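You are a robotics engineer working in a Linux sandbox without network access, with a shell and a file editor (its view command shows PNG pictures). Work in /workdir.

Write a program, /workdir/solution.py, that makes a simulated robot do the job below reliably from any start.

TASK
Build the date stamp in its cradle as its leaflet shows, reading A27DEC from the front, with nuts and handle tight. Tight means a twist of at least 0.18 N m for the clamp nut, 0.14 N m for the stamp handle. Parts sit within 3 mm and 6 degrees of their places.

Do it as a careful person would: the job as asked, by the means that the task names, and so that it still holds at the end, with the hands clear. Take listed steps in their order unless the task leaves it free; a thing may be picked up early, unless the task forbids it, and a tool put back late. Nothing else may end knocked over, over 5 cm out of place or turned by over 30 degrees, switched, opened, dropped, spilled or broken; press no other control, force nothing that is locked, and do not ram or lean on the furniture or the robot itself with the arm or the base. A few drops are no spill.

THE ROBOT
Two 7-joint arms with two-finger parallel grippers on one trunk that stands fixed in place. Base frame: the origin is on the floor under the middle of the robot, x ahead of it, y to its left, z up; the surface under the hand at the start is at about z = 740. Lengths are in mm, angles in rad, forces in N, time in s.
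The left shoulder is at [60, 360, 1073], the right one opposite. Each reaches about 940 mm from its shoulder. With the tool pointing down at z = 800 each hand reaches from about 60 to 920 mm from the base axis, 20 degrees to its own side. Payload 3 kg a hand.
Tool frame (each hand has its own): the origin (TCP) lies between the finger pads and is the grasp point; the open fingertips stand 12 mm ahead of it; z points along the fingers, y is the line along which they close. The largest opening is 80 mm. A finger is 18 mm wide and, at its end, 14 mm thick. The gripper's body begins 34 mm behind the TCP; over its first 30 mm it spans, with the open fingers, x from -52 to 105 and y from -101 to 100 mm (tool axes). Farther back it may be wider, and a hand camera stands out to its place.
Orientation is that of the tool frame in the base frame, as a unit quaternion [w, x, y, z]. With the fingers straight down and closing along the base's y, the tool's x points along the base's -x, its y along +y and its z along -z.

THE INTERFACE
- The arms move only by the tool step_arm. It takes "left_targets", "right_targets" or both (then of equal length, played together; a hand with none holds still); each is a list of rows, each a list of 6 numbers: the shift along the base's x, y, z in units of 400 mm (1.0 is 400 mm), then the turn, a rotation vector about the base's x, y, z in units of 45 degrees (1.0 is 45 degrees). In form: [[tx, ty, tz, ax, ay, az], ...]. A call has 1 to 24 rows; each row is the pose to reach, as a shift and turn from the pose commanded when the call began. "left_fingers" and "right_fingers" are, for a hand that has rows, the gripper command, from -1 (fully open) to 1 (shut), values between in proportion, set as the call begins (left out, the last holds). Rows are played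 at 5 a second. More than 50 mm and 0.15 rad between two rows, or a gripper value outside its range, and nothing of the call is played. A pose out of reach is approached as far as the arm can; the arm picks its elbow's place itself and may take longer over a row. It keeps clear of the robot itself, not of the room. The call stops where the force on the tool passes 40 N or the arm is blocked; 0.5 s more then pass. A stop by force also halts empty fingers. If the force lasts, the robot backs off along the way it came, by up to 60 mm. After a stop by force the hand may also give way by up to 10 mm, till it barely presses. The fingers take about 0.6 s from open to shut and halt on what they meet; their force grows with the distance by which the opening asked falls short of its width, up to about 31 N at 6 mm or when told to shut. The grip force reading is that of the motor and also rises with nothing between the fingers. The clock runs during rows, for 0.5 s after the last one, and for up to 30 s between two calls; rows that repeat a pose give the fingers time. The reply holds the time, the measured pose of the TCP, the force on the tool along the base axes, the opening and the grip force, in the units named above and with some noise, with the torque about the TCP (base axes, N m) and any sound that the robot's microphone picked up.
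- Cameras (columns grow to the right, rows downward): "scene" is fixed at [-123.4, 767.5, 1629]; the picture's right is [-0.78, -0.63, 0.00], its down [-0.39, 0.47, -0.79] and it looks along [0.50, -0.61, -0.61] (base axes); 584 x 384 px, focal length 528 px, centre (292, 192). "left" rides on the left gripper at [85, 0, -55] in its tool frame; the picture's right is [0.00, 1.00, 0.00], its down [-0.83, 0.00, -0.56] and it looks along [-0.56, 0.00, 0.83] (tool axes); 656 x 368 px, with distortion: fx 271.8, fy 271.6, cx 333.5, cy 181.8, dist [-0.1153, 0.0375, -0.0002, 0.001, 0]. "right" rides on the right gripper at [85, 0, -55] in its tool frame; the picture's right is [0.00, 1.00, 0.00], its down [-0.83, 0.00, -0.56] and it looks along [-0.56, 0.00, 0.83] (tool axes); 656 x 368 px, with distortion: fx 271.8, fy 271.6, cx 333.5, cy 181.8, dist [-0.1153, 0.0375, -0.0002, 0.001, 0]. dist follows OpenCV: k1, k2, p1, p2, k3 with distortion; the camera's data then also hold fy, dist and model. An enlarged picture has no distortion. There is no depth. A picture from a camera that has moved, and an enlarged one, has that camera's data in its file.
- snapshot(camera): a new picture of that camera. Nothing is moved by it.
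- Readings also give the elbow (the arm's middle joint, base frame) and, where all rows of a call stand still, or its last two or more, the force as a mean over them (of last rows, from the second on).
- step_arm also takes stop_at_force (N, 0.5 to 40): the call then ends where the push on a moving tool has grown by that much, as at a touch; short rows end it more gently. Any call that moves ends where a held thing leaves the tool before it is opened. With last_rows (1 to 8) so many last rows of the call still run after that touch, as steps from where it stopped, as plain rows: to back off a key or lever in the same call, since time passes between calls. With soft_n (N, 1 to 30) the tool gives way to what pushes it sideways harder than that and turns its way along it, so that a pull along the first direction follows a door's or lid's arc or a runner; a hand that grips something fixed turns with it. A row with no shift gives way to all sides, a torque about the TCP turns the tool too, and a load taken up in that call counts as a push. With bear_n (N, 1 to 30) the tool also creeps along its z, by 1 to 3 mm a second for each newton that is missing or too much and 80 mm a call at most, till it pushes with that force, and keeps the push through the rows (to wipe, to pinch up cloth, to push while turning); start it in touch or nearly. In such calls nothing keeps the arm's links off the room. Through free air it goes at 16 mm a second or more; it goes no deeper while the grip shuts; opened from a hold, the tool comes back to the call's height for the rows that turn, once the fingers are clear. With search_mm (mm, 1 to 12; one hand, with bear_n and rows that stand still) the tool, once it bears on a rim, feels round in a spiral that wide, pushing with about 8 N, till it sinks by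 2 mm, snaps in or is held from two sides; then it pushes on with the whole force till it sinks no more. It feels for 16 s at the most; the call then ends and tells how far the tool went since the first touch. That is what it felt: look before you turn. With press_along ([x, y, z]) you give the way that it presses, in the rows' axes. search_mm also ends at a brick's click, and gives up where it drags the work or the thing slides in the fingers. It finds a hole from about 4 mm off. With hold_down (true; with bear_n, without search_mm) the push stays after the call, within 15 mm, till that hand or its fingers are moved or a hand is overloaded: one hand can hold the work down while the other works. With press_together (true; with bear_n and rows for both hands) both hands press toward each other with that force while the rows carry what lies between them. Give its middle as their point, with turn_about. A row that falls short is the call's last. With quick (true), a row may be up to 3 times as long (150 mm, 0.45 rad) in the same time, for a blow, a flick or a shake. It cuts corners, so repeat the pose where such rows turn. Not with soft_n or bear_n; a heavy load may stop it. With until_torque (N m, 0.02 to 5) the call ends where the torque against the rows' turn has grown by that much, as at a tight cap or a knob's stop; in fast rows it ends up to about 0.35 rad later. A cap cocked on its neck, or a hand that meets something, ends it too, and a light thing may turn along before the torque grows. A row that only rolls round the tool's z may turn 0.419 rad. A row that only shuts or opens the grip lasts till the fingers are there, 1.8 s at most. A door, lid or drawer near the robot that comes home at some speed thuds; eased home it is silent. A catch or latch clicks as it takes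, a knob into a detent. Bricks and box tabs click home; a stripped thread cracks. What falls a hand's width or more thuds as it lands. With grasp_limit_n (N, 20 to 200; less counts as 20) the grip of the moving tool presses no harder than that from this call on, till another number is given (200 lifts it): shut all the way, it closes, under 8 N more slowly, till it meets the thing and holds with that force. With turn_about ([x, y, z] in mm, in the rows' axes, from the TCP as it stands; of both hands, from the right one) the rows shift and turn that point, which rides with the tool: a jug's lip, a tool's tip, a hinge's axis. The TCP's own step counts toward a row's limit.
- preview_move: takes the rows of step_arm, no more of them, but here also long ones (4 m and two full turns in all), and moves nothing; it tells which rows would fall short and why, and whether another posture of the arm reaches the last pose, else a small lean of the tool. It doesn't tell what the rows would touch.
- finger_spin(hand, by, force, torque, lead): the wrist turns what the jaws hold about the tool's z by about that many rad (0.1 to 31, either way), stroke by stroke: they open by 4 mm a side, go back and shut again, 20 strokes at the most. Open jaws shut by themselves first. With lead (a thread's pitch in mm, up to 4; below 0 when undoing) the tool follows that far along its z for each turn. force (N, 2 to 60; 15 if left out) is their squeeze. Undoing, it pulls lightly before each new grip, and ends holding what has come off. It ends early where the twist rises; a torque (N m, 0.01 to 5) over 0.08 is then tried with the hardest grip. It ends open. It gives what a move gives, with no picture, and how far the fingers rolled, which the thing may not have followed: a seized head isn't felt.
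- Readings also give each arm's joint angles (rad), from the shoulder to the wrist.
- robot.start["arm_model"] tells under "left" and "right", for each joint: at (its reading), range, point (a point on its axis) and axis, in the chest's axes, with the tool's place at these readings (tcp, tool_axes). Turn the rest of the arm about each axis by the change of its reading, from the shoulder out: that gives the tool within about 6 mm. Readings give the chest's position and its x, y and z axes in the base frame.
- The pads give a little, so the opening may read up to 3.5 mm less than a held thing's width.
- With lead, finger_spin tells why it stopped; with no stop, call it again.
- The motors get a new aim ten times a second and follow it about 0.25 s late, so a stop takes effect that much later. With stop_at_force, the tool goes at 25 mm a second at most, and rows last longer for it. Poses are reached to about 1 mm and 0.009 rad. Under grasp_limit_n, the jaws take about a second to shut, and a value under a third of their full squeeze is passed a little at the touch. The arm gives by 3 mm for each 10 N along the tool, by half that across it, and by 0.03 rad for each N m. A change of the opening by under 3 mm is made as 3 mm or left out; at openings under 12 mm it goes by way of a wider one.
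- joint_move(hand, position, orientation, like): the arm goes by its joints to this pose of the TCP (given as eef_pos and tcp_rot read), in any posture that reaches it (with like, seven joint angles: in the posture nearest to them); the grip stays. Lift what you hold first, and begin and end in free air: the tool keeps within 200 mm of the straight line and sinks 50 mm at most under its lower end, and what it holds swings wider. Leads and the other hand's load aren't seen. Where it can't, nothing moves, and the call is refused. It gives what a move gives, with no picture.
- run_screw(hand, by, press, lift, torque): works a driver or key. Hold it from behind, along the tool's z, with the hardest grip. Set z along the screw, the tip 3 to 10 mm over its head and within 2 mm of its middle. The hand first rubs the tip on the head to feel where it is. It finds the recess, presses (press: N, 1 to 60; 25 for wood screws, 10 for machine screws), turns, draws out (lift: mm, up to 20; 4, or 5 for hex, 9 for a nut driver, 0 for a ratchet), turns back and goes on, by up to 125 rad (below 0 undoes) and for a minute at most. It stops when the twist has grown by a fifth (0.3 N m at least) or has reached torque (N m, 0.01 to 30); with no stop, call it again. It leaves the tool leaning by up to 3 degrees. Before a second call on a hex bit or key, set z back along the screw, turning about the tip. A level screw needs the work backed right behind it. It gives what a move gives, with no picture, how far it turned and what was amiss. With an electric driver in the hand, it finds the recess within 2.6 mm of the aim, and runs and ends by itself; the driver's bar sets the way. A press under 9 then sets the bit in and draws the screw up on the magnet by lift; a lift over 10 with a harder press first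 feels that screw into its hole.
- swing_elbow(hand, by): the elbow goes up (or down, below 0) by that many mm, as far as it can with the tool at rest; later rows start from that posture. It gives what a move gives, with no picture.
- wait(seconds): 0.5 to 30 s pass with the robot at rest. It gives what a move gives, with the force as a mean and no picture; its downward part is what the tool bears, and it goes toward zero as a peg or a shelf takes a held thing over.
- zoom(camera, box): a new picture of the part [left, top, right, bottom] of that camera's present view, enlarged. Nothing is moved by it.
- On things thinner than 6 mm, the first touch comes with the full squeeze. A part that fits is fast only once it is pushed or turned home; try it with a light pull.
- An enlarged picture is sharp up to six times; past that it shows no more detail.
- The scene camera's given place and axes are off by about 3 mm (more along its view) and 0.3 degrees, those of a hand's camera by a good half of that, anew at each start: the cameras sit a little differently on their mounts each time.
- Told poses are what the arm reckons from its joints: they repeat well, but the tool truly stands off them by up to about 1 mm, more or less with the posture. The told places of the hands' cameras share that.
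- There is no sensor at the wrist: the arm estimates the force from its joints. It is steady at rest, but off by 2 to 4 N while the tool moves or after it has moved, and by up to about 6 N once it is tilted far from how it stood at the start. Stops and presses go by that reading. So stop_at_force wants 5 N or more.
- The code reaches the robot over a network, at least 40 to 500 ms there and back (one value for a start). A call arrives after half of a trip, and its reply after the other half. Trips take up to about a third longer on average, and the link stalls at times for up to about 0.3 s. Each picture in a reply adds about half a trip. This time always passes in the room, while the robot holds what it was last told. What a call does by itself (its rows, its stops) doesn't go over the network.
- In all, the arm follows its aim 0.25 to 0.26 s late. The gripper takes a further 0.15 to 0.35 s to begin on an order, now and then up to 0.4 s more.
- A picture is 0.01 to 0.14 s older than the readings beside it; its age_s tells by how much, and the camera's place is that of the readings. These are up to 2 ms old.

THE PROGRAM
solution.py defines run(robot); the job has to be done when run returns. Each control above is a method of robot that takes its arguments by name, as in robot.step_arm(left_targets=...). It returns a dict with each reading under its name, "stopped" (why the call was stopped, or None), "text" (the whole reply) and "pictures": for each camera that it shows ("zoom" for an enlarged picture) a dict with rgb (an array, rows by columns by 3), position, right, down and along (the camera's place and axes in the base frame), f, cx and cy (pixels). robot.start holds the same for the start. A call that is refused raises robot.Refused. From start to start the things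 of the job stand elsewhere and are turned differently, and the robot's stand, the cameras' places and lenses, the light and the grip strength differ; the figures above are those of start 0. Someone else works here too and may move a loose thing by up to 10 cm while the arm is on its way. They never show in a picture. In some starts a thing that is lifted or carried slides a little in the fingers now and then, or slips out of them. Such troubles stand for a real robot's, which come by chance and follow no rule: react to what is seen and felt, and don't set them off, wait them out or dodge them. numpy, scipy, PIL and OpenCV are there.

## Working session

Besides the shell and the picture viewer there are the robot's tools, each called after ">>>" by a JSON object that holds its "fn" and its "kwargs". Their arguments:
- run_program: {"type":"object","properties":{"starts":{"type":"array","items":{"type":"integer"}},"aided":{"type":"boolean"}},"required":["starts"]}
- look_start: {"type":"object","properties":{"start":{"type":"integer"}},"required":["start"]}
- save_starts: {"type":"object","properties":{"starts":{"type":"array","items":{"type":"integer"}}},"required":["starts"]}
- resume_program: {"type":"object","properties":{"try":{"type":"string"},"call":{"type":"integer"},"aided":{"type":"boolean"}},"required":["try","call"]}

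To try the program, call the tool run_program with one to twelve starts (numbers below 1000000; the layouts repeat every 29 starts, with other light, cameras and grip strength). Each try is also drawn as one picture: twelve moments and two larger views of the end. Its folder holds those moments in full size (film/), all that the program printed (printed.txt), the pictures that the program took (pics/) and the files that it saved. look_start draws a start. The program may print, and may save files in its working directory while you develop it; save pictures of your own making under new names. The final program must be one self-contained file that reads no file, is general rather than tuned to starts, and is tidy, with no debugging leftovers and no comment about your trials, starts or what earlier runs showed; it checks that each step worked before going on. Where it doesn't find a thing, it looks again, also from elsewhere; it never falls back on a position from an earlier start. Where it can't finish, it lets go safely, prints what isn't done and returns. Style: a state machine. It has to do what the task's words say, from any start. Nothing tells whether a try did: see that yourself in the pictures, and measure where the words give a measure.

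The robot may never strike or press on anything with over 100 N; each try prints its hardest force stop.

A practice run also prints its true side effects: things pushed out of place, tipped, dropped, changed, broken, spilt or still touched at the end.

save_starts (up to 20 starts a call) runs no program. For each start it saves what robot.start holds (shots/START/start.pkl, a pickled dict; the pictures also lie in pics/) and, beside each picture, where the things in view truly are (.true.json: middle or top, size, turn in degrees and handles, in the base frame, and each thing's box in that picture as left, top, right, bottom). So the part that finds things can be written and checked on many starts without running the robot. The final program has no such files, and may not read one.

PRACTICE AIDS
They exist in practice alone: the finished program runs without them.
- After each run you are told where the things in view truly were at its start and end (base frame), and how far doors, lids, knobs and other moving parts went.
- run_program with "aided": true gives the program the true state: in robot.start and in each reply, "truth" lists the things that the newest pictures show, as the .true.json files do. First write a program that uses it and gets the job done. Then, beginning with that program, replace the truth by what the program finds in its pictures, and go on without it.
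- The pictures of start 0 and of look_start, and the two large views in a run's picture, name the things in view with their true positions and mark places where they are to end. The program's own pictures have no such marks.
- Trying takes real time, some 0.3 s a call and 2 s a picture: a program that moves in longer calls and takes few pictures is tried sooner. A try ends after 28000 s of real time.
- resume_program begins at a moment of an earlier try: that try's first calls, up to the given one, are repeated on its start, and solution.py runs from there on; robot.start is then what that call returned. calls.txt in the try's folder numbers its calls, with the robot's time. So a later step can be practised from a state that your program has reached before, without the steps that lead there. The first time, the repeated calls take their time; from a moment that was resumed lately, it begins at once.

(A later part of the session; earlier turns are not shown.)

```bash
cd /workdir && cat src/a_geometry.py src/b_models.py src/c_fitting.py
```

```text
import copy
import enum
import functools
import itertools
import re
from collections import namedtuple

import cv2
import numpy as np
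from scipy import ndimage
from scipy.spatial import ConvexHull
from scipy.spatial.transform import Rotation

# ---------------------------------------------------------------------------
# Poses are 4 x 4 matrices; lengths are in mm and angles in rad.
# ---------------------------------------------------------------------------

X, Y, Z = np.eye(3)
DEG = np.pi / 180
norm = np.linalg.norm


def unit(v):
    v = np.asarray(v, float)
    return v / np.maximum(norm(v, axis=-1, keepdims=True), 1e-12)


def dot(a, b):
    return (a * b).sum(-1)


def shift(*offset):
    pose = np.eye(4)
    pose[:3, 3] = np.ravel(offset)
    return pose


def turn(rotvec):
    pose = np.eye(4)
    pose[:3, :3] = cv2.Rodrigues(np.asarray(rotvec, float))[0]
    return pose


def inverse(pose):
    out = np.eye(4)
    out[:3, :3] = pose[:3, :3].T
    out[:3, 3] = -pose[:3, 3] @ pose[:3, :3]
    return out


def apply(pose, points):
    return np.asarray(points, float) @ pose[:3, :3].T + pose[:3, 3]


def apply_each(poses, points):
    return points @ poses[:, :3, :3].transpose(0, 2, 1) + poses[:, None, :3, 3]


def attitude(pose):
    """The pose without its shift."""
    return shift(-pose[:3, 3]) @ pose


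def turn_between(a, b):
    """Rotation vector, in base axes, that takes pose a to pose b."""
    return Rotation.from_matrix(b[:3, :3] @ a[:3, :3].T).as_rotvec()


def moved(pose, step):
    """The pose shifted by step[:3] and turned about its own origin by step[3:]."""
    return shift(pose[:3, 3] + step[:3]) @ turn(step[3:]) @ attitude(pose)


def raised(pose, height):
    return shift(0, 0, height) @ pose


def step_between(a, b):
    return np.r_[b[:3, 3] - a[:3, 3], turn_between(a, b)]


def heading(v):
    return np.arctan2(v[1], v[0])


def wrap(angle):
    return (angle + np.pi) % (2 * np.pi) - np.pi


def box(xs, ys, zs):
    return np.array(list(itertools.product(xs, ys, zs)), float)


def ring(radius, z, sides=24, x=0.0, y=0.0):
    a = np.arange(sides) * 2 * np.pi / sides
    return np.c_[x + radius * np.cos(a), y + radius * np.sin(a), np.full(sides, float(z))]


def lathe(profile, sides=24, x=0.0, y=0.0):
    return np.vstack([ring(radius, z, sides, x, y) for radius, z in profile])


def skin(corners, spacing):
    """Points spread over the convex hull of the corners."""
    planes = ConvexHull(corners).equations
    grid = box(*(np.linspace(low, high, int((high - low) / spacing) + 2)
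                 for low, high in zip(corners.min(0), corners.max(0))))
    beyond = grid @ planes[:, :3].T + planes[:, 3]
    onto = grid - beyond.max(1)[:, None] * planes[beyond.argmax(1), :3]
    return np.vstack([corners, onto[abs(beyond.max(1)) < spacing / 2]])


class Shape:
    """A rigid body made of coloured convex pieces, and of rims drawn on their faces."""

    def __init__(self, pieces, rims=(), spacing=1.5):
        self.pieces = pieces
        self.colours = np.array([colour for _, colour in pieces] + ['none'])
        self.corners = np.vstack([points for points, _ in pieces] + list(rims))
        self.planes, edges, first = [], [], 0
        for points, _ in pieces:
            hull = ConvexHull(points)
            faces = hull.equations
            self.planes.append(faces[np.unique(faces.round(3) + 0.0, axis=0, return_index=True)[1]])
            for i, j in zip(*np.nonzero(hull.neighbors > np.arange(len(faces))[:, None])):
                if faces[i, :3] @ faces[hull.neighbors[i, j], :3] < 0.9995:
                    edges.append((*(first + np.delete(hull.simplices[i], j)), False))
            first += len(points)
        for rim in rims:
            edges += [(first + i, first + (i + 1) % len(rim), True) for i in range(len(rim))]
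            first += len(rim)
        samples = []
        for number, (a, b, drawn) in enumerate(edges):
            count = max(1, int(norm(self.corners[a] - self.corners[b]) / spacing))
            samples += [(a, b, number, drawn, (k + 0.5) / count) for k in range(count)]
        self.samples = samples = np.array(samples)
        a, b = self.corners[samples[:, 0].astype(int)], self.corners[samples[:, 1].astype(int)]
        self.points = a + (b - a) * samples[:, 4:]
        self.tangents = unit(b - a)
        self.edge_of = samples[:, 2].astype(int)
        self.drawn = samples[:, 3] > 0
        self.middle = (self.corners.min(0) + self.corners.max(0)) / 2
        self.radius = norm(self.corners - self.middle, axis=1).max()

    def bounds(self, margin=0.0):
        return box(*zip(self.corners.min(0) - margin, self.corners.max(0) + margin))

    def cast(self, eye, rays):
        """Distance, face normal and piece (-1 for none) where unit rays first hit."""
        distance = np.full(len(rays), 1e6)
        normal, piece = np.zeros((len(rays), 3)), np.full(len(rays), -1)
        for k, planes in enumerate(self.planes):
            slope = rays @ planes[:, :3].T
            slope[slope == 0] = 1e-12
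            t = -(planes[:, :3] @ eye + planes[:, 3]) / slope
            entries = np.where(slope < 0, t, -np.inf)
            near = entries.max(1)
            hit = (near < np.where(slope > 0, t, np.inf).min(1)) & (near > 0) & (near < distance)
            distance[hit], piece[hit] = near[hit], k
            normal[hit] = planes[entries[hit].argmax(1), :3]
        return distance, normal, piece

    def visible_edges(self, eye):
        """Which edge samples show as an edge from a point in the body's frame."""
        rays = self.points - eye
        depth = norm(rays, axis=1)
        aside = 0.04 * unit(np.cross(rays, self.tangents))
        d1, n1, p1 = self.cast(eye, unit(rays + aside))
        d2, n2, p2 = self.cast(eye, unit(rays - aside))
        in_front = np.abs(np.minimum(d1, d2) - depth) < 0.9
        differs = ((self.colours[p1] != self.colours[p2]) | ((n1 * n2).sum(1) < 0.69)
                   | (np.abs(d1 - d2) > 4))
        across = norm(np.cross(unit(rays), self.tangents), axis=1) > 0.25
        modelled = (self.colours[p1] != 'vague') & (self.colours[p2] != 'vague')
        return in_front & (differs | self.drawn) & across & modelled

    def clearance(self, points):
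        """Lower bound of each point's distance from the body; negative inside."""
        return np.min([(points @ p[:, :3].T + p[:, 3]).max(1) for p in self.planes], axis=0)


# ---------------------------------------------------------------------------
# The parts. Each one's origin is the middle of its underside, with z up;
# x runs along the stamp from left to right as it is read.
# ---------------------------------------------------------------------------

TEXT = 'A27DEC'
TABLE_Z = 740.0
SLOT_PITCH = 19.5
STUD_X = 73.0
POCKET_Z = 20.0      # underside of the frame, over the underside of the cradle
TYPE_Z = -4.0        # underside of a set type, over the underside of the frame
TYPE_HEIGHT = 32.0
FRAME_HEIGHT = 16.0
FRAME_STUD_TOP = 44.0
COVER_Z = TYPE_Z + TYPE_HEIGHT
COVER_THICKNESS = 7.0
COVER_STUD_TOP = 17.0
NUT_HEIGHT = 18.0

# Colour of each type, and the strokes of the character on its top.
GLYPHS = {
    'A': ('red', [[(-5.2, -6), (0, 6), (5.2, -6)], [(-3, -1.9), (3, -1.9)]]),
    'B': ('red', [[(-3.6, 0), (1, 0), (3.4, -1.6), (3.4, -4.2), (1, -5.6), (-3.6, -5.6),
                   (-3.6, 5.7), (0.5, 5.7), (2.3, 4.3), (2.3, 1.8), (0.5, 0)]]),
    '2': ('white', [[(-3, 4.5), (-1, 5.7), (1.2, 4.8), (2.2, 2.5), (1.2, -0.5), (-2.6, -5.6),
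                     (3.4, -5.6)]]),
    '3': ('white', [[(-2.4, 5.2), (0, 5.8), (2.2, 4.3), (2, 2), (-0.5, 0), (2.3, -1.6),
                     (2.1, -4.3), (-0.3, -5.6), (-2.6, -4.8)]]),
    '4': ('white', [[(2, -5.6), (2, 5.7), (-3.4, -1.4), (3.7, -1.4)]]),
    '7': ('white', [[(-3.6, 5.8), (2.6, 5.8), (-2.3, -5.3)]]),
    'C': ('blue', [[(5, 4.8), (2, 5.8), (-1.5, 5.2), (-4.2, 2.7), (-4.9, 0), (-4.2, -2.7),
                    (-1.5, -5.2), (2, -5.8), (5, -4.8)]]),
    'D': ('blue', [[(-5, 5.7), (0, 5.7), (3.5, 4), (5, 0), (3.5, -4), (0, -5.7), (-5, -5.7),
                    (-5, 5.7)]]),
    'E': ('blue', [[(3, 5.7), (-2.9, 5.7), (-2.9, -5.7), (3, -5.7)], [(-2.9, 0), (2.8, 0)]]),
}


def cradle_shape():
    def wall(xs, ys, top_xs, top_ys):
        return np.vstack([box(xs, ys, (9, 24.5)), box(top_xs, top_ys, (30,))]), 'green'

    pieces = [(box((-114, 114), (-41.5, 41.5), (0, 11.4)), 'green')]
    for s in (-1, 1):
        xs = (s * 64, s * 86.4)
        pieces.append((box(xs, (-20.4, 20.4), (9, POCKET_Z)), 'green'))
        pieces.append(wall((s * 86.4, s * 93.9), (-27, 27), (s * 88.4, s * 93.9), (-27, 27)))
        for t in (-1, 1):
            pieces.append(wall(xs, (t * 20.4, t * 27), xs, (t * 22.4, t * 27)))
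            pieces.append((lathe([(3.5, 9), (3.5, 13.2)], 12, s * 106, t * 33), 'stud'))
    return Shape(pieces, spacing=2.0)


def frame_shape():
    def bar(xs, ys, top_xs, top_ys):
        return np.vstack([box(xs, ys, (0, 13.5)), box(top_xs, top_ys, (FRAME_HEIGHT,))]), 'white'

    pieces, inner = [], (-12.4, 12.4)
    for s in (-1, 1):
        pieces.append(bar((-86, 86), (s * 12.4, s * 20), (-86, 86), (s * 13.2, s * 20)))
        pieces.append(bar((s * 57.2, s * 86), inner, (s * 57.9, s * 86), inner))
        pieces.append((lathe([(4, 15), (4, 43), (3, FRAME_STUD_TOP)], 16, s * STUD_X), 'stud'))
    for x in np.arange(-2, 3) * SLOT_PITCH:
        pieces.append(bar((x - 1.25, x + 1.25), inner, (x - 0.65, x + 0.65), inner))
    return Shape(pieces)


def type_shape(colour):
    body = [box((x - 8, 8 - x), (y - 12, 12 - y), (7.85 + z, 32 - z))
            for x, y, z in 0.4 * (1 - np.eye(3))]
    return Shape([(np.vstack(body), colour), (box((-7.1, 7.1), (-8.75, 8.75), (1.1, 7.85)), 'rubber'),
                  (box((-5, 5), (-6.5, 6.5), (0, 1.1)), 'vague')], spacing=0.9)


def nut_shape():
    rim = apply(turn(Z * 15 * DEG), lathe([(13.5, 6), (13.5, NUT_HEIGHT)], 12))
    return Shape([(rim, 'black'), (lathe([(8, 0), (8, 6)]), 'black')],
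                 [ring(4.3, NUT_HEIGHT), ring(4.3, 0)], spacing=0.9)


def handle_shape():
    return Shape([(lathe([(11.25, 0), (11.25, 12)]), 'brass'),
                  (lathe([(11.25, 12), (7.5, 23)]), 'red'),
                  (lathe([(7.5, 23), (9.1, 36)]), 'red'),
                  (lathe([(9.1, 36), (16.55, 48), (16.55, 65.8), (8.3, 72.2)]), 'red')],
                 [ring(4, 0)], spacing=1.4)


def cover_shape():
    return Shape([(box((-86, 86), (-18, 18), (0, COVER_THICKNESS)), 'clear'),
                  (lathe([(3, COVER_THICKNESS), (3, 16.4), (2.4, COVER_STUD_TOP)], 16), 'stud')],
                 [ring(4.8, COVER_THICKNESS, 16, x) for x in (-STUD_X, STUD_X)])


def rest_shape():
    bars = [box((s * 45, s * 55), (-26, 26), (0, 12)) for s in (-1, 1)]
    return Shape([(points, 'wood') for points in bars + [box((-45, 45), (-5, 5), (0, 5))]])


def leaflet_shape():
    """The leaflet on its stand, with its origin in the middle of its lower edge."""
    def wedge(*corners):
        return np.array([(x, y, z) for x in (-210, 210) for y, z in corners], float)

    return Shape([(wedge((0, 0), (28, 50), (28, 0)), 'print'),
                  (wedge((28, 0), (28, 50), (148, 265), (193, 0)), 'vague')], spacing=6)


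def glyph_picture(strokes):
    """A character drawn on 14 x 20 mm, at 2 px per mm."""
    canvas = np.zeros((200, 140), np.uint8)
    lines = [np.int32(np.multiply(stroke, (10, -10)) + (70, 100)) for stroke in strokes]
    cv2.polylines(canvas, lines, False, 255, 27)
    return cv2.resize(canvas, (28, 40), interpolation=cv2.INTER_AREA).astype(np.float32)


def finger_shape():
    """A finger in tool axes, its pad's face at y = 0."""
    def tip(ys):
        return np.vstack([box((-8.62, 8.62), ys, (-6.2, 8.42)), box((-6.5, 6.5), ys, (11.02,))])

    shank = np.vstack([box((-8.62, 8.62), (8.13, 15.7), (-6.2,)),
                       box((-10.74, 10.74), (16.44, 24.15), (-22,))])
    return Shape([(tip((-0.3, 3)), 'vague'), (tip((3, 9.45)), 'black'),
                  (tip((9.45, 14.4)), 'white'), (shank, 'white'),
                  (box((-11.5, 11.5), (12, 28), (-40, -21)), 'vague')], spacing=0.6)


CRADLE, FRAME, COVER = cradle_shape(), frame_shape(), cover_shape()
NUT, HANDLE, FINGER = nut_shape(), handle_shape(), finger_shape()
REST, LEAFLET = rest_shape(), leaflet_shape()
HOLDERS = [Shape([(box((-x, x), (-28, 28), (0, 18)), 'wood')], spacing=3) for x in (100, 80)]
TYPES = {colour: type_shape(colour) for colour in ('red', 'white', 'blue')}
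GLYPH_PICTURES = {glyph: glyph_picture(strokes) for glyph, (_, strokes) in GLYPHS.items()}


def fingers_at(tool, opening):
    return [(FINGER, tool @ turn(Z * a) @ shift(0, opening / 2, 0)) for a in (0, np.pi)]


# ---------------------------------------------------------------------------
# Pictures, and fitting a body's edges to them
# ---------------------------------------------------------------------------

def sample(image, uv, border=cv2.BORDER_REPLICATE):
    """Bilinear values of an image at a 2-D array of pixel positions."""
    return cv2.remap(image, uv.astype(np.float32), None, cv2.INTER_LINEAR, borderMode=border)


def blur(image, sigma):
    return cv2.GaussianBlur(image, (0, 0), sigma)


def local_mean(image, mask, sigma):
    mask = np.float32(mask)
    return blur(image * mask, sigma) / (blur(mask, sigma) + 1e-4)


class Camera:
    def __init__(self, pose, f, centre, size):
        self.pose, self.eye, self.f = pose, pose[:3, 3], f
        self.centre, self.size = np.asarray(centre), np.asarray(size)

    def project(self, points):
        local = (np.asarray(points) - self.eye) @ self.pose[:3, :3]
        return local[..., :2] / np.maximum(local[..., 2:], 1.0) * self.f + self.centre

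    def on_level(self, uv, z):
        flat = (np.asarray(uv) - self.centre) / self.f
        rays = np.concatenate([flat, np.ones_like(flat[..., :1])], -1) @ self.pose[:3, :3].T
        return self.eye + rays * ((z - self.eye[2]) / np.minimum(rays[..., 2:], -0.02))

    def grid(self):
        return np.dstack(np.meshgrid(*map(np.arange, self.size)))

    def inside(self, uv, margin=3):
        return ((uv >= margin) & (uv < self.size - 1 - margin)).all(-1)

    def scale(self, point):
        """Pixels per mm at a point."""
        return self.f / max((point - self.eye) @ self.pose[:3, 2], 1.0)

    def draw(self, shape, pose):
        """For each pixel, the number of the body's piece that shows there, or -1."""
        canvas = np.full(self.size[::-1], -1, np.int16)
        pieces = [apply(inverse(self.pose) @ pose, points) for points, _ in shape.pieces]
        for k in np.argsort([-norm(points.mean(0)) for points in pieces]):
            ahead = pieces[k][:, 2] > 20
            a, b = pieces[k][ahead, None], pieces[k][~ahead]
            cuts = a + (b - a) * (a[..., 2:] - 20) / (a[..., 2:] - b[:, 2:])
            points = np.vstack([a[:, 0], cuts.reshape(-1, 3)])
            if len(points):
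                uv = np.rint(points[:, :2] / points[:, 2:] * self.f + self.centre)
                cv2.fillConvexPoly(canvas, cv2.convexHull(np.int32(uv)), int(k))
        return canvas


class View(Camera):
    """An undistorted picture with its camera; blockers are (shape, pose) pairs in the way."""

    def __init__(self, picture, pose, blockers=()):
        self.rgb = picture['rgb'].astype(np.float32)
        super().__init__(pose, picture['f'], (picture['cx'] - 0.5, picture['cy'] - 0.5),
                         self.rgb.shape[1::-1])
        self.blockers = list(blockers)
        self.tone = blur(np.log(self.rgb + 40), 0.7)
        self.light = blur(self.rgb, 0.7)
        self.grain = 1.5 * np.median(norm(self.tone[::3, 2:] - self.tone[::3, :-2], axis=2)) / 2
        red, green, blue = cv2.split(np.log(blur(self.rgb, 1) + 4))
        self.tints = np.dstack([red - blue, green - (red + blue) / 2, (red + green + blue) / 3])
        self.paint = {}

    def behind(self, blockers):
        view = copy.copy(self)
        view.blockers = self.blockers + list(blockers)
        return view

    def shows(self, points, margin=3):
        seen = self.inside(self.project(points), margin)
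        for shape, pose in self.blockers:
            back = inverse(pose)
            eye = apply(back, self.eye)
            rays = apply(back, points) - eye
            near = seen & (norm(np.cross(unit(rays), shape.middle - eye), axis=1) < shape.radius)
            if near.any():
                seen[near] = shape.cast(eye, unit(rays[near]))[0] > norm(rays[near], axis=1) - 0.5
        return seen

    def sort_colours(self, table_tint):
        """Work out a mask for each colour of part, judged against the table's colour."""
        alike = norm(self.tints[..., :2] - table_tint[:2], axis=2) < 0.1
        if alike.mean() > 0.1:
            table_tint = np.median(self.tints[alike][::7], axis=0)
        warm, green, light = cv2.split(self.tints - np.float32(table_tint))
        table = (abs(warm + 0.03) < 0.16) & (abs(green) < 0.09) & (light > -0.9)
        light = light - local_mean(light, table, 25)
        grey = (warm > 0.13) & (warm < 0.6) & (green < 0.09)
        black = (light < -0.8) & (warm > -0.25) & (warm < 0.6) & (green < 0.09) | grey & (light < -0.3)
        masks = {'table': table, 'print': ~table, 'black': black, 'white': grey & (light > -0.6),
                 'green': (green > 0.09) & (warm < 0.6), 'blue': warm < -0.25,
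                 'red': (warm > 0.55) & (green < -0.1), 'wood': (warm > 0.6) & (green > -0.1),
                 'brass': (warm > 0.8) & (green > 0.08), 'rubber': (light < -0.5) & (warm > 0)}
        self.paint = {colour: np.float32(mask) for colour, mask in masks.items()}
        span = np.clip(14 * self.scale(self.on_level(self.size / 2, TABLE_Z)), 8, 60)
        teal, clear = green - 0.15 * warm - 0.1 * light, 0
        for ground, weight in (('table', 1), ('green', 0.4)):
            mask = cv2.erode(self.paint[ground], np.ones((5, 5)))
            excess = local_mean(teal, mask, 1.2) - local_mean(teal, mask, span)
            clear += weight * mask * np.clip(excess / 0.025, -1, 1)
        self.paint['clear'] = clear
        return self


class Outline:
    """The edge samples of a body that one view shows."""

    def __init__(self, shape, pose, view, most=900):
        index = np.flatnonzero(shape.visible_edges(apply(inverse(pose), view.eye)))
        index = index[view.shows(apply(pose, shape.points[index]))]
        self.index = index[::len(index) // most + 1]
        self.points, self.tangents = shape.points[self.index], shape.tangents[self.index]
        self.edge_of = shape.edge_of[self.index]
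        self.view = view

    def pixels(self, pose):
        """Picture positions of the samples and the directions across their edges."""
        uv = self.view.project(apply(pose, self.points))
        along = unit(self.view.project(apply(pose, self.points + 0.1 * self.tangents)) - uv)
        return uv, along[:, ::-1] * [1, -1]

    def steps(self, image, uv, across, reach):
        """Size of the picture's change across each edge, at offsets of -reach to reach px."""
        offsets = np.arange(-reach - 1, reach + 2)[None, :, None]
        line = uv[:, None] + offsets * across[:, None]
        along = across[:, None, ::-1] * [1, -1]
        profile = sum(sample(image, line + k * along) for k in (-3, -1.5, 0, 1.5, 3)) / 5
        change = (profile[:, 2:] - profile[:, :-2]) / 2
        same = (self.edge_of[1:] == self.edge_of[:-1]) & (norm(uv[1:] - uv[:-1], axis=1) < 25)
        total, count = change.copy(), np.ones(len(uv))
        for here, there in ((np.s_[1:], np.s_[:-1]), (np.s_[:-1], np.s_[1:])):
            total[here] += change[there] * same[:, None, None]
            count[here] += same
        return norm(total, axis=2) / count[:, None]

    def ridges(self, uv, across, reach):
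        """Edge evidence of 0 to 1 at the offsets where the change peaks."""
        size = self.steps(self.view.tone, uv, across, reach + 2)
        peak = size >= ndimage.maximum_filter1d(size, 5, axis=1)
        excess = np.maximum(size - 0.5 * self.view.grain, 0)
        return (peak * excess / (excess + 0.012 + self.view.grain))[:, 2:-2]

    def match(self, pose, reach):
        """Nearby picture edges: their positions, directions and strengths."""
        uv, across = self.pixels(pose)
        offsets = np.arange(-reach, reach + 1)
        ridges = self.ridges(uv, across, reach)
        best = (ridges * np.exp(-0.5 * (offsets / (0.8 * reach)) ** 2)).argmax(1)
        uv = uv + across * offsets[best, None]
        size = self.steps(self.view.light, uv, across, 2)
        weight = np.maximum(size - 0.4 * size[:, 1:4].max(1, keepdims=True), 1e-9)
        fine = np.clip(weight @ np.arange(-2, 3) / weight.sum(1), -1, 1)
        return uv + across * fine[:, None], across, ridges[np.arange(len(uv)), best]

    def misses(self, pose, found, across):
        return ((self.view.project(apply(pose, self.points)) - found) * across).sum(1)

    def slopes(self, pose, freedom, across):
        """Pixels that the samples move across their edges for each row of freedom."""
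        uv = self.view.project(apply(pose, self.points))
        return np.transpose([self.misses(moved(pose, row * 1e-3), uv, across) * 1e3
                             for row in freedom])


def outlines(shape, pose, views, most=900):
    found = [Outline(shape, pose, view, most) for view in views]
    return [outline for outline in found if len(outline.points) > 5]


def freedom(shifts, turns=(0, 0, 0), axes=np.eye(4)):
    """Rows of pose changes, each as large as its expected error (mm, degrees)."""
    rows = np.diag(np.r_[shifts, np.multiply(turns, DEG)])
    rows = np.hstack([rows[:, :3] @ axes[:3, :3].T, rows[:, 3:] @ axes[:3, :3].T])
    return rows[norm(rows, axis=1) > 0]


def search(shape, pose, views, free, trials=500):
    """Coarse fit: a shrinking random search for the pose whose edges best meet the pictures'."""
    random = np.random.default_rng(0)
    for spread in (1.0, 0.3):
        tables = []
        for outline in outlines(shape, pose, views, 300):
            uv, across = outline.pixels(pose)
            slopes = outline.slopes(pose, free * spread, across)
            typical = np.percentile(norm(slopes, axis=1), 75)
            reach = int(np.clip(2.5 * typical, 5, 90))
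            tables.append((outline.ridges(uv, across, reach), slopes, reach, typical))
        if not tables:
            break
        best = np.zeros((1, len(free)))
        for width in (1.0, 0.5, 0.25, 0.12, 0.06):
            tries = best[random.integers(len(best), size=trials)]
            tries = np.vstack([best, tries + width * random.normal(size=tries.shape)])
            score = np.zeros(len(tries))
            for ridges, slopes, reach, typical in tables:
                slack = max(1.0, 0.3 * width * typical)
                half = min(int(2 * slack), reach)
                bell = -0.25 * (np.arange(-half, half + 1) / slack) ** 2
                table = ndimage.grey_dilation(ridges, structure=bell[None], mode='constant')
                table[:, [0, -1]] = 0
                at = np.clip(np.rint(tries @ slopes.T).astype(int) + reach, 0, 2 * reach)
                score += table[np.arange(len(table)), at].mean(1) / len(tables)
            best = tries[np.argsort(0.004 * (tries ** 2).sum(1) - score)[:12]]
        pose = moved(pose, best[0] @ free * spread)
    return pose


def refine(shape, pose, views, free, reaches=(5, 3, 2), prior=None):
    """Fine fit by robust least squares, held lightly to the prior pose."""
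    done = np.zeros(len(free))
    if prior is not None:
        done = np.linalg.lstsq(free.T, step_between(prior, pose), rcond=None)[0]
    for reach in reaches:
        matches = [(o, *o.match(pose, reach)) for o in outlines(shape, pose, views)]
        if not matches:
            break
        slopes = np.vstack([o.slopes(pose, free, across) for o, _, across, _ in matches])
        strength = np.concatenate([m[3] for m in matches])
        for _ in range(4):
            miss = np.concatenate([o.misses(pose, uv, across) for o, uv, across, _ in matches])
            weighted = slopes.T * (0.1 * strength ** 2 / (1 + (miss / (0.35 * reach)) ** 2))
            step = -np.linalg.solve(weighted @ slopes + np.eye(len(free)), weighted @ miss + done)
            done += step
            pose = moved(pose, step @ free)
    return pose


def support(shape, pose, views):
    """How well the pictures' edges bear out a pose, from 0 to 1."""
    scores = []
    for outline in outlines(shape, pose, views):
        slack = max(1.2, 0.3 * outline.view.scale(apply(pose, shape.middle)))
        uv, across, strength = outline.match(pose, int(2 * slack + 0.5))
        scores.append(strength * np.exp(-0.5 * (outline.misses(pose, uv, across) / slack) ** 2))
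    return float(np.concatenate(scores).mean()) if scores else 0.0


def fit(shape, pose, views, free):
    """The best pose near a guess, and its support."""
    found = refine(shape, search(shape, pose, views, free), views, free, prior=pose)
    return found, support(shape, found, views)
```

```bash
cd /workdir && cat src/d_arm.py src/e_world.py
```

```text
# ---------------------------------------------------------------------------
# An arm with its gripper and its camera
# ---------------------------------------------------------------------------

DOWN = turn(Y * np.pi)
MOUNT = shift(85, 0, -55) @ turn(-Y * np.arcsin(0.5625)) @ turn(Z * np.pi / 2)
WIDE_FRAME = (70, 0, 586, 290)   # the part of a hand's picture that the gripper leaves free
ROW_UNITS = np.repeat([400, 45 * DEG], 3)
WIDEST = 80.0
UPPER_ARM, FOREARM, FOREARM_CRANK = 326.6, 392.7, 12.1 * DEG
WRIST_OFFSET, TOOL_LENGTH = 88.0, 207.0
ROLL_MIDDLE = -45 * DEG          # middle of the last joint's range


def tool_pose(position, yaw=0.0, tilt=(0, 0, 0)):
    return shift(position) @ turn(tilt) @ turn(Z * yaw) @ DOWN


def tilt_of(tool):
    """Rotation vector from straight down to the way that the fingers point."""
    axis = np.cross(-Z, tool[:3, 2])
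    return unit(axis) * np.arctan2(norm(axis), -tool[2, 2])


def ramp(value, easy, limit):
    """A cost that is 0 on the easy side, rises to 1 at the limit and is infinite past it."""
    share = np.maximum((value - easy) / (limit - easy), 0)
    return np.where(share > 1, np.inf, share ** 2)


class Arm:
    def __init__(self, robot, side):
        self.robot, self.side = robot, side
        self.sign = 1 if side == 'left' else -1
        chest = shift(robot.start['chest position'])
        chest[:3, :3] = np.transpose(robot.start['chest axes'])
        self.shoulder = apply(chest, robot.start['arm_model'][side]['point'][0])
        self.home = tool_pose((380, self.sign * 370, 1100))
        self.lens = robot.snapshot(camera=side)['pictures'][side]
        self.mount, self.table_tint = MOUNT, None
        self.read(robot.start)

    def read(self, reply):
        def reading(name):
            return np.array(reply[f'{self.side}_{name}'], float)

        self.tool = shift(reading('eef_pos'))
        self.tool[:3, :3] = Rotation.from_quat(np.roll(reading('tcp_rot'), -1)).as_matrix()
        self.roll = reading('joint angles')[6]
        self.opening = float(reading('grip_width'))
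        return reply

    def posture(self, tools):
        """With the elbow up: the arm's stretch, the wrist's downward bend and its roll."""
        x, z = tools[..., :3, 0], tools[..., :3, 2]
        hub = tools[..., :3, 3] - TOOL_LENGTH * z - self.shoulder
        forearm = unit(hub)
        for _ in range(4):
            out = unit(forearm - z * dot(forearm, z)[..., None])
            wrist = hub - WRIST_OFFSET * out
            stretch = norm(wrist, axis=-1, keepdims=True)
            cosine = (FOREARM ** 2 + stretch ** 2 - UPPER_ARM ** 2) / (2 * FOREARM * stretch)
            dip = np.arccos(np.minimum(cosine, 1)) + FOREARM_CRANK - np.arcsin(unit(wrist)[..., 2:])
            ahead = unit(wrist * [1, 1, 0])
            forearm = ahead * np.cos(dip) - Z * np.sin(dip)
        bend = np.arcsin(np.clip(-dot(z, ahead * np.sin(dip) + Z * np.cos(dip)), -1, 1))
        roll = self.sign * np.arctan2(dot(x, np.cross(z, out)), -dot(x, out))
        return stretch[..., 0], bend, ROLL_MIDDLE + wrap(roll - ROLL_MIDDLE)

    def strain(self, tools, slack=0.0):
        """How near tool poses are to the arm's limits; infinite for those out of reach."""
        stretch, bend, roll = self.posture(tools)
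        return (1.5 * ramp(stretch - slack, 650, 710) + ramp(stretch + slack, 380, 300)
                + ramp(bend / DEG + slack, 18, -4)
                + ramp(abs(roll - ROLL_MIDDLE) / DEG - slack, 100, 150)
                + ramp(self.sign * tools[..., 1, 3] + slack, -150, -230))

    def coordinates(self, tool, roll=ROLL_MIDDLE):
        """Position, tilt and yaw of a tool pose; the yaw is the one nearest to a wrist angle."""
        position, tilt = tool[:3, 3], tilt_of(tool)
        near = heading(position - self.shoulder)
        near += self.sign * (roll - self.posture(tool_pose(position, near, tilt))[2])
        return np.r_[position, tilt, near + wrap(heading(-(turn(-tilt) @ tool)[:3, 0]) - near)]

    def path(self, waypoints, step=40.0, angle=0.13):
        """Evenly spaced poses through the waypoints, turning the way that the wrist allows."""
        poses, a = [], self.coordinates(self.tool, self.roll)
        for waypoint in waypoints:
            b = self.coordinates(waypoint)
            if abs(wrap(b[6] - a[6])) < 0.3 and norm(b[:2] - a[:2]) < 20:
                b[6] = a[6] + wrap(b[6] - a[6])
            count = int(np.ceil(max(norm(b[:3] - a[:3]) / step, norm(b[3:] - a[3:]) / angle, 1)))
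            poses += [tool_pose(c[:3], c[6], c[3:6]) for c in np.linspace(a, b, count + 1)[1:]]
            poses.append(waypoint)
            a = b
        return poses

    def rows(self, poses):
        rows = [(step_between(self.tool, pose) / ROW_UNITS).tolist() for pose in poses]
        return {f'{self.side}_targets': rows}

    def play(self, poses, opening=None, **options):
        """Go through poses, a row each; returns why the arm was stopped, or None."""
        if opening is not None:
            options[f'{self.side}_fingers'] = float(np.clip(1 - 2 * opening / WIDEST, -1, 1))
        for first in range(0, len(poses), 23):
            part = poses[first:first + 23]
            stopped = self.read(self.robot.step_arm(**self.rows(part), **options))['stopped']
            miss = step_between(part[-1], self.tool)
            if stopped or norm(miss[:3]) > 8 or norm(miss[3:]) > 0.06:
                return stopped or 'the arm fell short'
        return None

    def move(self, *waypoints, step=40.0, **options):
        return self.play(self.path(waypoints, step), **options)

    def set_fingers(self, opening):
        self.play([self.tool] * 5, opening)

    def zoom(self, frame):
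        picture = self.robot.zoom(camera=self.side, box=[int(v) for v in frame])['pictures']['zoom']
        return View(picture, self.tool @ self.mount, fingers_at(self.tool, self.opening))

    def look_around(self):
        return self.zoom(WIDE_FRAME).sort_colours(self.table_tint)

    def look_at(self, points):
        """An enlarged view that just takes in the points."""
        lens = self.lens
        local = apply(inverse(self.tool @ self.mount), points)
        flat = np.clip(local[:, :2] / np.maximum(local[:, 2:], 20), -1.4, 1.4)
        r2 = (flat ** 2).sum(1, keepdims=True)
        uv = flat * (1 + lens['dist'][0] * r2 + lens['dist'][1] * r2 ** 2) * lens['f']
        size = np.array(lens['rgb'].shape[1::-1])
        uv = np.clip(uv + (lens['cx'], lens['cy']), 0, size)
        half = size / 2 * np.clip((np.ptp(uv, axis=0) / size).max(), 1 / 6, 1)
        middle = np.clip((uv.min(0) + uv.max(0)) / 2, half, size - half)
        return self.zoom(np.r_[middle - half, middle + half])

    def calibrate(self):
        """Find how the camera sits on the gripper from pictures of the two open fingers."""
        fingers = [pose for _, pose in fingers_at(np.eye(4), self.opening)]
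        pieces = [(apply(pose, p), colour) for pose in fingers for p, colour in FINGER.pieces]
        views = [self.look_at(apply(self.tool @ pose, box((-14, 14), (-4, 28), (-24, 16))))
                 for pose in fingers]
        for view in views:
            view.blockers = []
        eye = shift(self.mount[:3, 3])
        pair = Shape([(apply(inverse(eye), p), colour) for p, colour in pieces], spacing=0.6)
        seen, score = fit(pair, self.tool @ eye, views, freedom((2.5, 2.5, 2.5), (0.2, 0.2, 0.2)))
        if score > 0.5:
            self.mount = eye @ inverse(seen) @ self.tool @ self.mount
        return score > 0.5
# ---------------------------------------------------------------------------
# What lies on the table, and how it is found in pictures
# ---------------------------------------------------------------------------

class Kind:
    """A sort of thing: its shape, how many there are and the ways that it can lie."""

    def __init__(self, name, shape, colour, count=1, tips=(), symmetry=2):
        self.name, self.shape, self.colour = name, shape, colour
        self.count, self.symmetry = count, symmetry
        self.rests = [self.laid(turn(tip * DEG)) for tip in (np.zeros(3), *tips)]
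        self.solid = np.vstack([points for points, paint in shape.pieces if paint != 'vague'])
        self.centre = (self.solid.min(0) + self.solid.max(0)) / 2
        self.least_shown = 0.4 if shape is LEAFLET else 0.8
        self.radius = norm(self.solid - self.centre, axis=1).max()

    def laid(self, lying):
        """The pose in which it touches z = 0 in some attitude, its middle over the origin."""
        centre = apply(lying, Z * self.shape.middle[2])
        return shift(*-centre[:2], -apply(lying, self.shape.corners)[:, 2].min()) @ lying

    def attitudes(self):
        """Every way that it can lie, at every yaw that looks different."""
        for rest in self.rests:
            span = 2 * np.pi / (self.symmetry if abs(rest[2, 2]) > 0.99 else 1)
            for yaw in np.linspace(0, span, int(span * min(self.radius, 80) / 5) + 1, endpoint=False):
                yield turn(Z * yaw) @ rest


LEAFLET_KIND = Kind('leaflet', LEAFLET, 'print', symmetry=1)
CRADLE_KIND = Kind('cradle', CRADLE, 'green')
FRAME_KIND = Kind('frame', FRAME, 'white', tips=[90 * X])
COVER_KIND = Kind('cover', COVER, 'clear')
NUT_KIND = Kind('nut', NUT, 'black', 2, [90 * Y, 180 * Y], symmetry=12)
HANDLE_KIND = Kind('handle', HANDLE, 'red', 1, [83.7 * Y, 180 * Y], symmetry=12)
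TYPE_KINDS = {colour: Kind('type', shape, colour, sum(c == colour for c, _ in GLYPHS.values()),
                           [90 * Y, 90 * X, 180 * Y]) for colour, shape in TYPES.items()}
KINDS = [LEAFLET_KIND, CRADLE_KIND, *[Kind('holder', shape, 'wood') for shape in HOLDERS],
         Kind('rest', REST, 'wood'), FRAME_KIND, HANDLE_KIND, *TYPE_KINDS.values(), NUT_KIND,
         COVER_KIND]


class Thing:
    def __init__(self, kind, pose, score=0.0):
        self.kind, self.shape, self.pose, self.score = kind, kind.shape, pose, score
        self.glyph, self.legibility = None, 0.0
        self.fixed = kind in (LEAFLET_KIND, CRADLE_KIND)

    @property
    def centre(self):
        return apply(self.pose, self.kind.centre)

    @property
    def corners(self):
        return apply(self.pose, self.shape.corners)

    def surroundings(self, margin):
        return apply(self.pose, self.shape.bounds(margin))

    def settle(self, eye):
        """Slide it along the line of sight onto the table, if it is nearly there."""
        gap = self.corners[:, 2].min() - TABLE_Z
        if gap < 3.5:
            sight = eye - self.centre
            self.pose = shift(-gap / sight[2] * sight) @ self.pose

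    def coverage(self, view, paint):
        """How much of its silhouette shows its colour."""
        own = self.shape.colours[view.draw(self.shape, self.pose)] == self.kind.colour
        return paint[self.kind.colour][own].sum() / max(own.sum(), 1)

    def read_glyph(self, view):
        """Read a type's character, and turn its pose so that the character is upright."""
        flat = np.dstack(np.meshgrid(np.linspace(-6.75, 6.75, 28), np.linspace(9.75, -9.75, 40), [0]))
        faces = ((shift(0, 0, TYPE_HEIGHT), 1.0), (shift(0, -12, 24.7) @ turn(X * np.pi / 2), 0.64))
        self.glyph, self.legibility = None, 0.0
        for pose, (face, size) in itertools.product((self.pose, self.pose @ turn(Z * np.pi)), faces):
            face = pose @ face
            if unit(view.eye - face[:3, 3]) @ face[:3, 2] < 0.2:
                continue
            patch = sample(view.light, view.project(apply(face, flat * size))).sum(2)
            patch = -patch if self.kind.colour == 'white' else patch
            for glyph, picture in GLYPH_PICTURES.items():
                match = cv2.matchTemplate(patch, picture[2:-2, 1:-1], cv2.TM_CCOEFF_NORMED).max()
                if GLYPHS[glyph][0] == self.kind.colour and match > max(self.legibility, 0.6):
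                    self.glyph, self.legibility, self.pose = glyph, float(match), pose


def table_tint(views):
    """The table's colour in one camera's views: the commonest among the bluer ones."""
    tints = np.vstack([view.tints[::6, ::6].reshape(-1, 3) for view in views])
    tint = np.median(tints[tints[:, 0] < np.percentile(tints[:, 0], 35)], axis=0)
    for _ in range(3):
        tint = np.median(tints[norm(tints[:, :2] - tint[:2], axis=1) < 0.1], axis=0)
    return tint


def proposals(kind, view, paint, spot, reach):
    """Poses on the table near a spot, each with how well it covers its colours; best first."""
    pitch = 1 + kind.radius / 40
    margin, half = int(reach / pitch), int((1.15 * kind.radius + 18) / pitch)
    height = view.eye[2] - spot[2]
    above = Camera(shift(view.eye) @ DOWN, height / pitch, (0, 0), (2 * half + 1,) * 2)
    above.centre = half - above.project(spot)
    window = Camera(above.pose, above.f, above.centre + margin, above.size + 2 * margin)
    uv = view.project(window.on_level(window.grid(), spot[2]))
    colours = [colour for colour in paint if colour in kind.shape.colours]
    evidence = np.dstack([sample(paint[colour], uv, cv2.BORDER_CONSTANT) for colour in colours])
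    owns = kind.shape.colours[:, None] == np.array(colours)
    found = []
    for lying in kind.attitudes():
        centre = apply(lying, kind.centre)
        level = TABLE_Z + centre[2]
        pose = shift(above.on_level((half, half), level) - centre) @ lying
        drawn = above.draw(kind.shape, pose)
        inner = np.float32(owns[drawn])
        rim = cv2.dilate(inner.max(2), np.ones((7, 7))) * (drawn < 0)
        template = inner / max(inner.sum(), 1) - 0.6 * rim[..., None] / max(rim.sum(), 1)
        _, score, _, at = cv2.minMaxLoc(cv2.matchTemplate(evidence, template, cv2.TM_CCORR))
        found.append((score, shift(window.on_level(np.add(at, half), level) - centre) @ lying))
    return sorted(found, key=lambda proposal: -proposal[0])


def likely_poses(kind, view, paint, spot, reach):
    """The few clearly different poses that a patch of colour suggests."""
    found = proposals(kind, view, paint, spot, reach)
    least = max(0.25 if kind is COVER_KIND else 0.42, found[0][0] - 0.12)
    poses = []
    for score, pose in found:
        if score > least and all(norm(turn_between(pose, other)) > 0.5 for other in poses):
            poses.append(pose)
    return poses[:6]


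def bare_share(thing, views):
    """How much of an opaque thing's silhouettes shows bare table."""
    bare = [view.paint['table'][view.draw(thing.shape, thing.pose) >= 0] for view in views]
    return 0 if thing.kind is COVER_KIND else np.concatenate(bare + [[0]]).mean()


def best_fit(kind, guesses, views):
    """The thing that the views bear out best, starting from rough poses."""
    things = []
    for guess in guesses:
        slack = 1.2 + kind.radius / 40
        sight = np.r_[unit(views[0].eye - apply(guess, kind.centre)), 0, 0, 0]
        free = np.vstack([freedom((slack, slack, 0), (0, 0, 2 + 70 / kind.radius)), 3 * sight])
        starts = [guess]
        if kind is COVER_KIND:
            free = np.vstack([free, 6 * sight, freedom((0, 0, 0), (8, 4, 0), guess)])
            starts = [moved(guess, 8 * sight) @ turn(X * roll * DEG) for roll in (0, -20, 20)]
        for start in starts:
            thing = Thing(kind, *fit(kind.shape, start, views, free))
            if kind.name == 'type':
                thing.read_glyph(views[0])
            things.append(thing)
    return max(things, key=merit, default=None)


def merit(thing):
    sunk = max(0, TABLE_Z - 2.5 - thing.corners[:, 2].min())
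    return thing.score + 0.25 * thing.legibility + 0.08 * thing.pose[2, 2] - 0.02 * sunk


class World:
    def __init__(self):
        self.things = []
        self.table = None

    def all_of(self, kind):
        return [thing for thing in self.things if thing.kind is kind]

    def map_table(self, views):
        """Find the table's edges from where its colour shows."""
        xs, ys = np.arange(200, 1200, 4), np.arange(-800, 800, 4)
        cells = np.dstack(np.meshgrid(xs, ys, [TABLE_Z]))
        bare = np.max([sample(view.paint['table'], view.project(cells), cv2.BORDER_CONSTANT)
                       for view in views], axis=0)
        spans = [line[filled > 0.35 * filled.max()] for line, filled in
                 ((xs, bare.sum(0)), (ys, bare.sum(1)))]
        self.table = np.transpose([(span[0], span[-1]) for span in spans])

    def inland(self, points):
        """How far points lie inside the table's edge."""
        return np.minimum(points[..., :2] - self.table[0], self.table[1] - points[..., :2]).min(-1)

    def among(self, view, thing):
        """The view with everything opaque but this thing in the way."""
        return view.behind((other.shape, other.pose) for other in self.things
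                           if other is not thing and other.kind is not COVER_KIND)

    def is_gone(self, thing, view):
        """Whether a view has a thing's place in plain sight, and its colour is not there."""
        if thing.fixed or thing.kind is COVER_KIND:
            return False
        if not self.among(view, thing).shows(apply(thing.pose, thing.shape.bounds(-2)), 12).all():
            return False
        return thing.coverage(view, view.paint) < 0.4

    def study(self, views):
        """Forget what has gone from its place, and look for whatever is missing."""
        self.things = [thing for thing in self.things
                       if not any(self.is_gone(thing, view) for view in views)]
        if len(self.things) == sum(kind.count for kind in KINDS):
            return
        paints = [self.unexplained(view) for view in views]
        for kind in KINDS:
            if len(self.all_of(kind)) == kind.count:
                continue
            found = [(thing, view, paint, thing.coverage(view, paint))
                     for view, paint in zip(views, paints)
                     for thing in self.candidates(kind, view, paint)
                     if bare_share(thing, views) < (0.12 if kind is LEAFLET_KIND else 0.6)]
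            found.sort(key=lambda one: -merit(one[0]) - 0.7 * one[3])
            for thing, view, paint, coverage in found:
                known = self.all_of(kind)
                if (len(known) < kind.count and thing.coverage(view, paint) > 0.7 * coverage
                        and all(norm(thing.centre - other.centre) > 15 for other in known)):
                    thing.settle(view.eye)
                    self.things.append(thing)
                    self.explain(thing, views, paints)

    def locate(self, thing, wide, close):
        """Measure a thing afresh from nearby, however it may lie; False if it isn't there."""
        kind = thing.kind
        guesses = likely_poses(kind, wide, self.unexplained(wide, thing), thing.centre, 15)
        found = best_fit(kind, [thing.pose] + guesses, [self.among(close, thing)])
        if found.score < 0.35:
            return False
        thing.pose, thing.score, thing.glyph = found.pose, found.score, found.glyph
        return True

    def unexplained(self, view, but=None):
        """A view's colour masks without the room, the fingers and the known things but one."""
        inland = self.inland(view.on_level(view.grid()[::4, ::4], TABLE_Z))
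        inland = cv2.resize(np.float32(inland), tuple(view.size))
        free = np.all([view.draw(*blocker) < 0 for blocker in view.blockers], axis=0)
        paint = {colour: mask * (free & (inland > 2)) for colour, mask in view.paint.items()}
        for thing in self.things:
            if thing is not but:
                self.explain(thing, [view], [paint])
        return paint

    @staticmethod
    def explain(thing, views, paints):
        """Rub out of the masks what a known thing accounts for."""
        for view, paint in zip(views, paints):
            covered = cv2.dilate(np.uint8(view.draw(thing.shape, thing.pose) >= 0), np.ones((5, 5)))
            bears_others = thing.kind.colour in ('wood', 'green', 'clear')
            for colour in [thing.kind.colour] if bears_others else paint:
                paint[colour] *= 1 - covered

    def candidates(self, kind, view, paint):
        """Things of a kind that the patches of its colour may be."""
        scale = view.scale(view.on_level(view.size / 2, TABLE_Z))
        width = int(scale * np.clip(kind.radius / 4, 12, 40))
        patches = cv2.blur(paint[kind.colour], (width, width))
        for _ in range(kind.count + 4):
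            _, fill, _, at = cv2.minMaxLoc(patches)
            if fill < 0.4:
                return
            spot = view.on_level(at, TABLE_Z + 15)
            cv2.circle(patches, at, int(0.8 * kind.radius * view.scale(spot)), 0, -1)
            guesses = [pose for pose in likely_poses(kind, view, paint, spot, 0.9 * kind.radius)
                       if view.shows(apply(pose, kind.solid)).mean() > kind.least_shown]
            thing = best_fit(kind, guesses, [self.among(view, None)])
            if thing and thing.score > 0.3:
                patches[view.draw(thing.shape, thing.pose) >= 0] = 0
                yield thing
```

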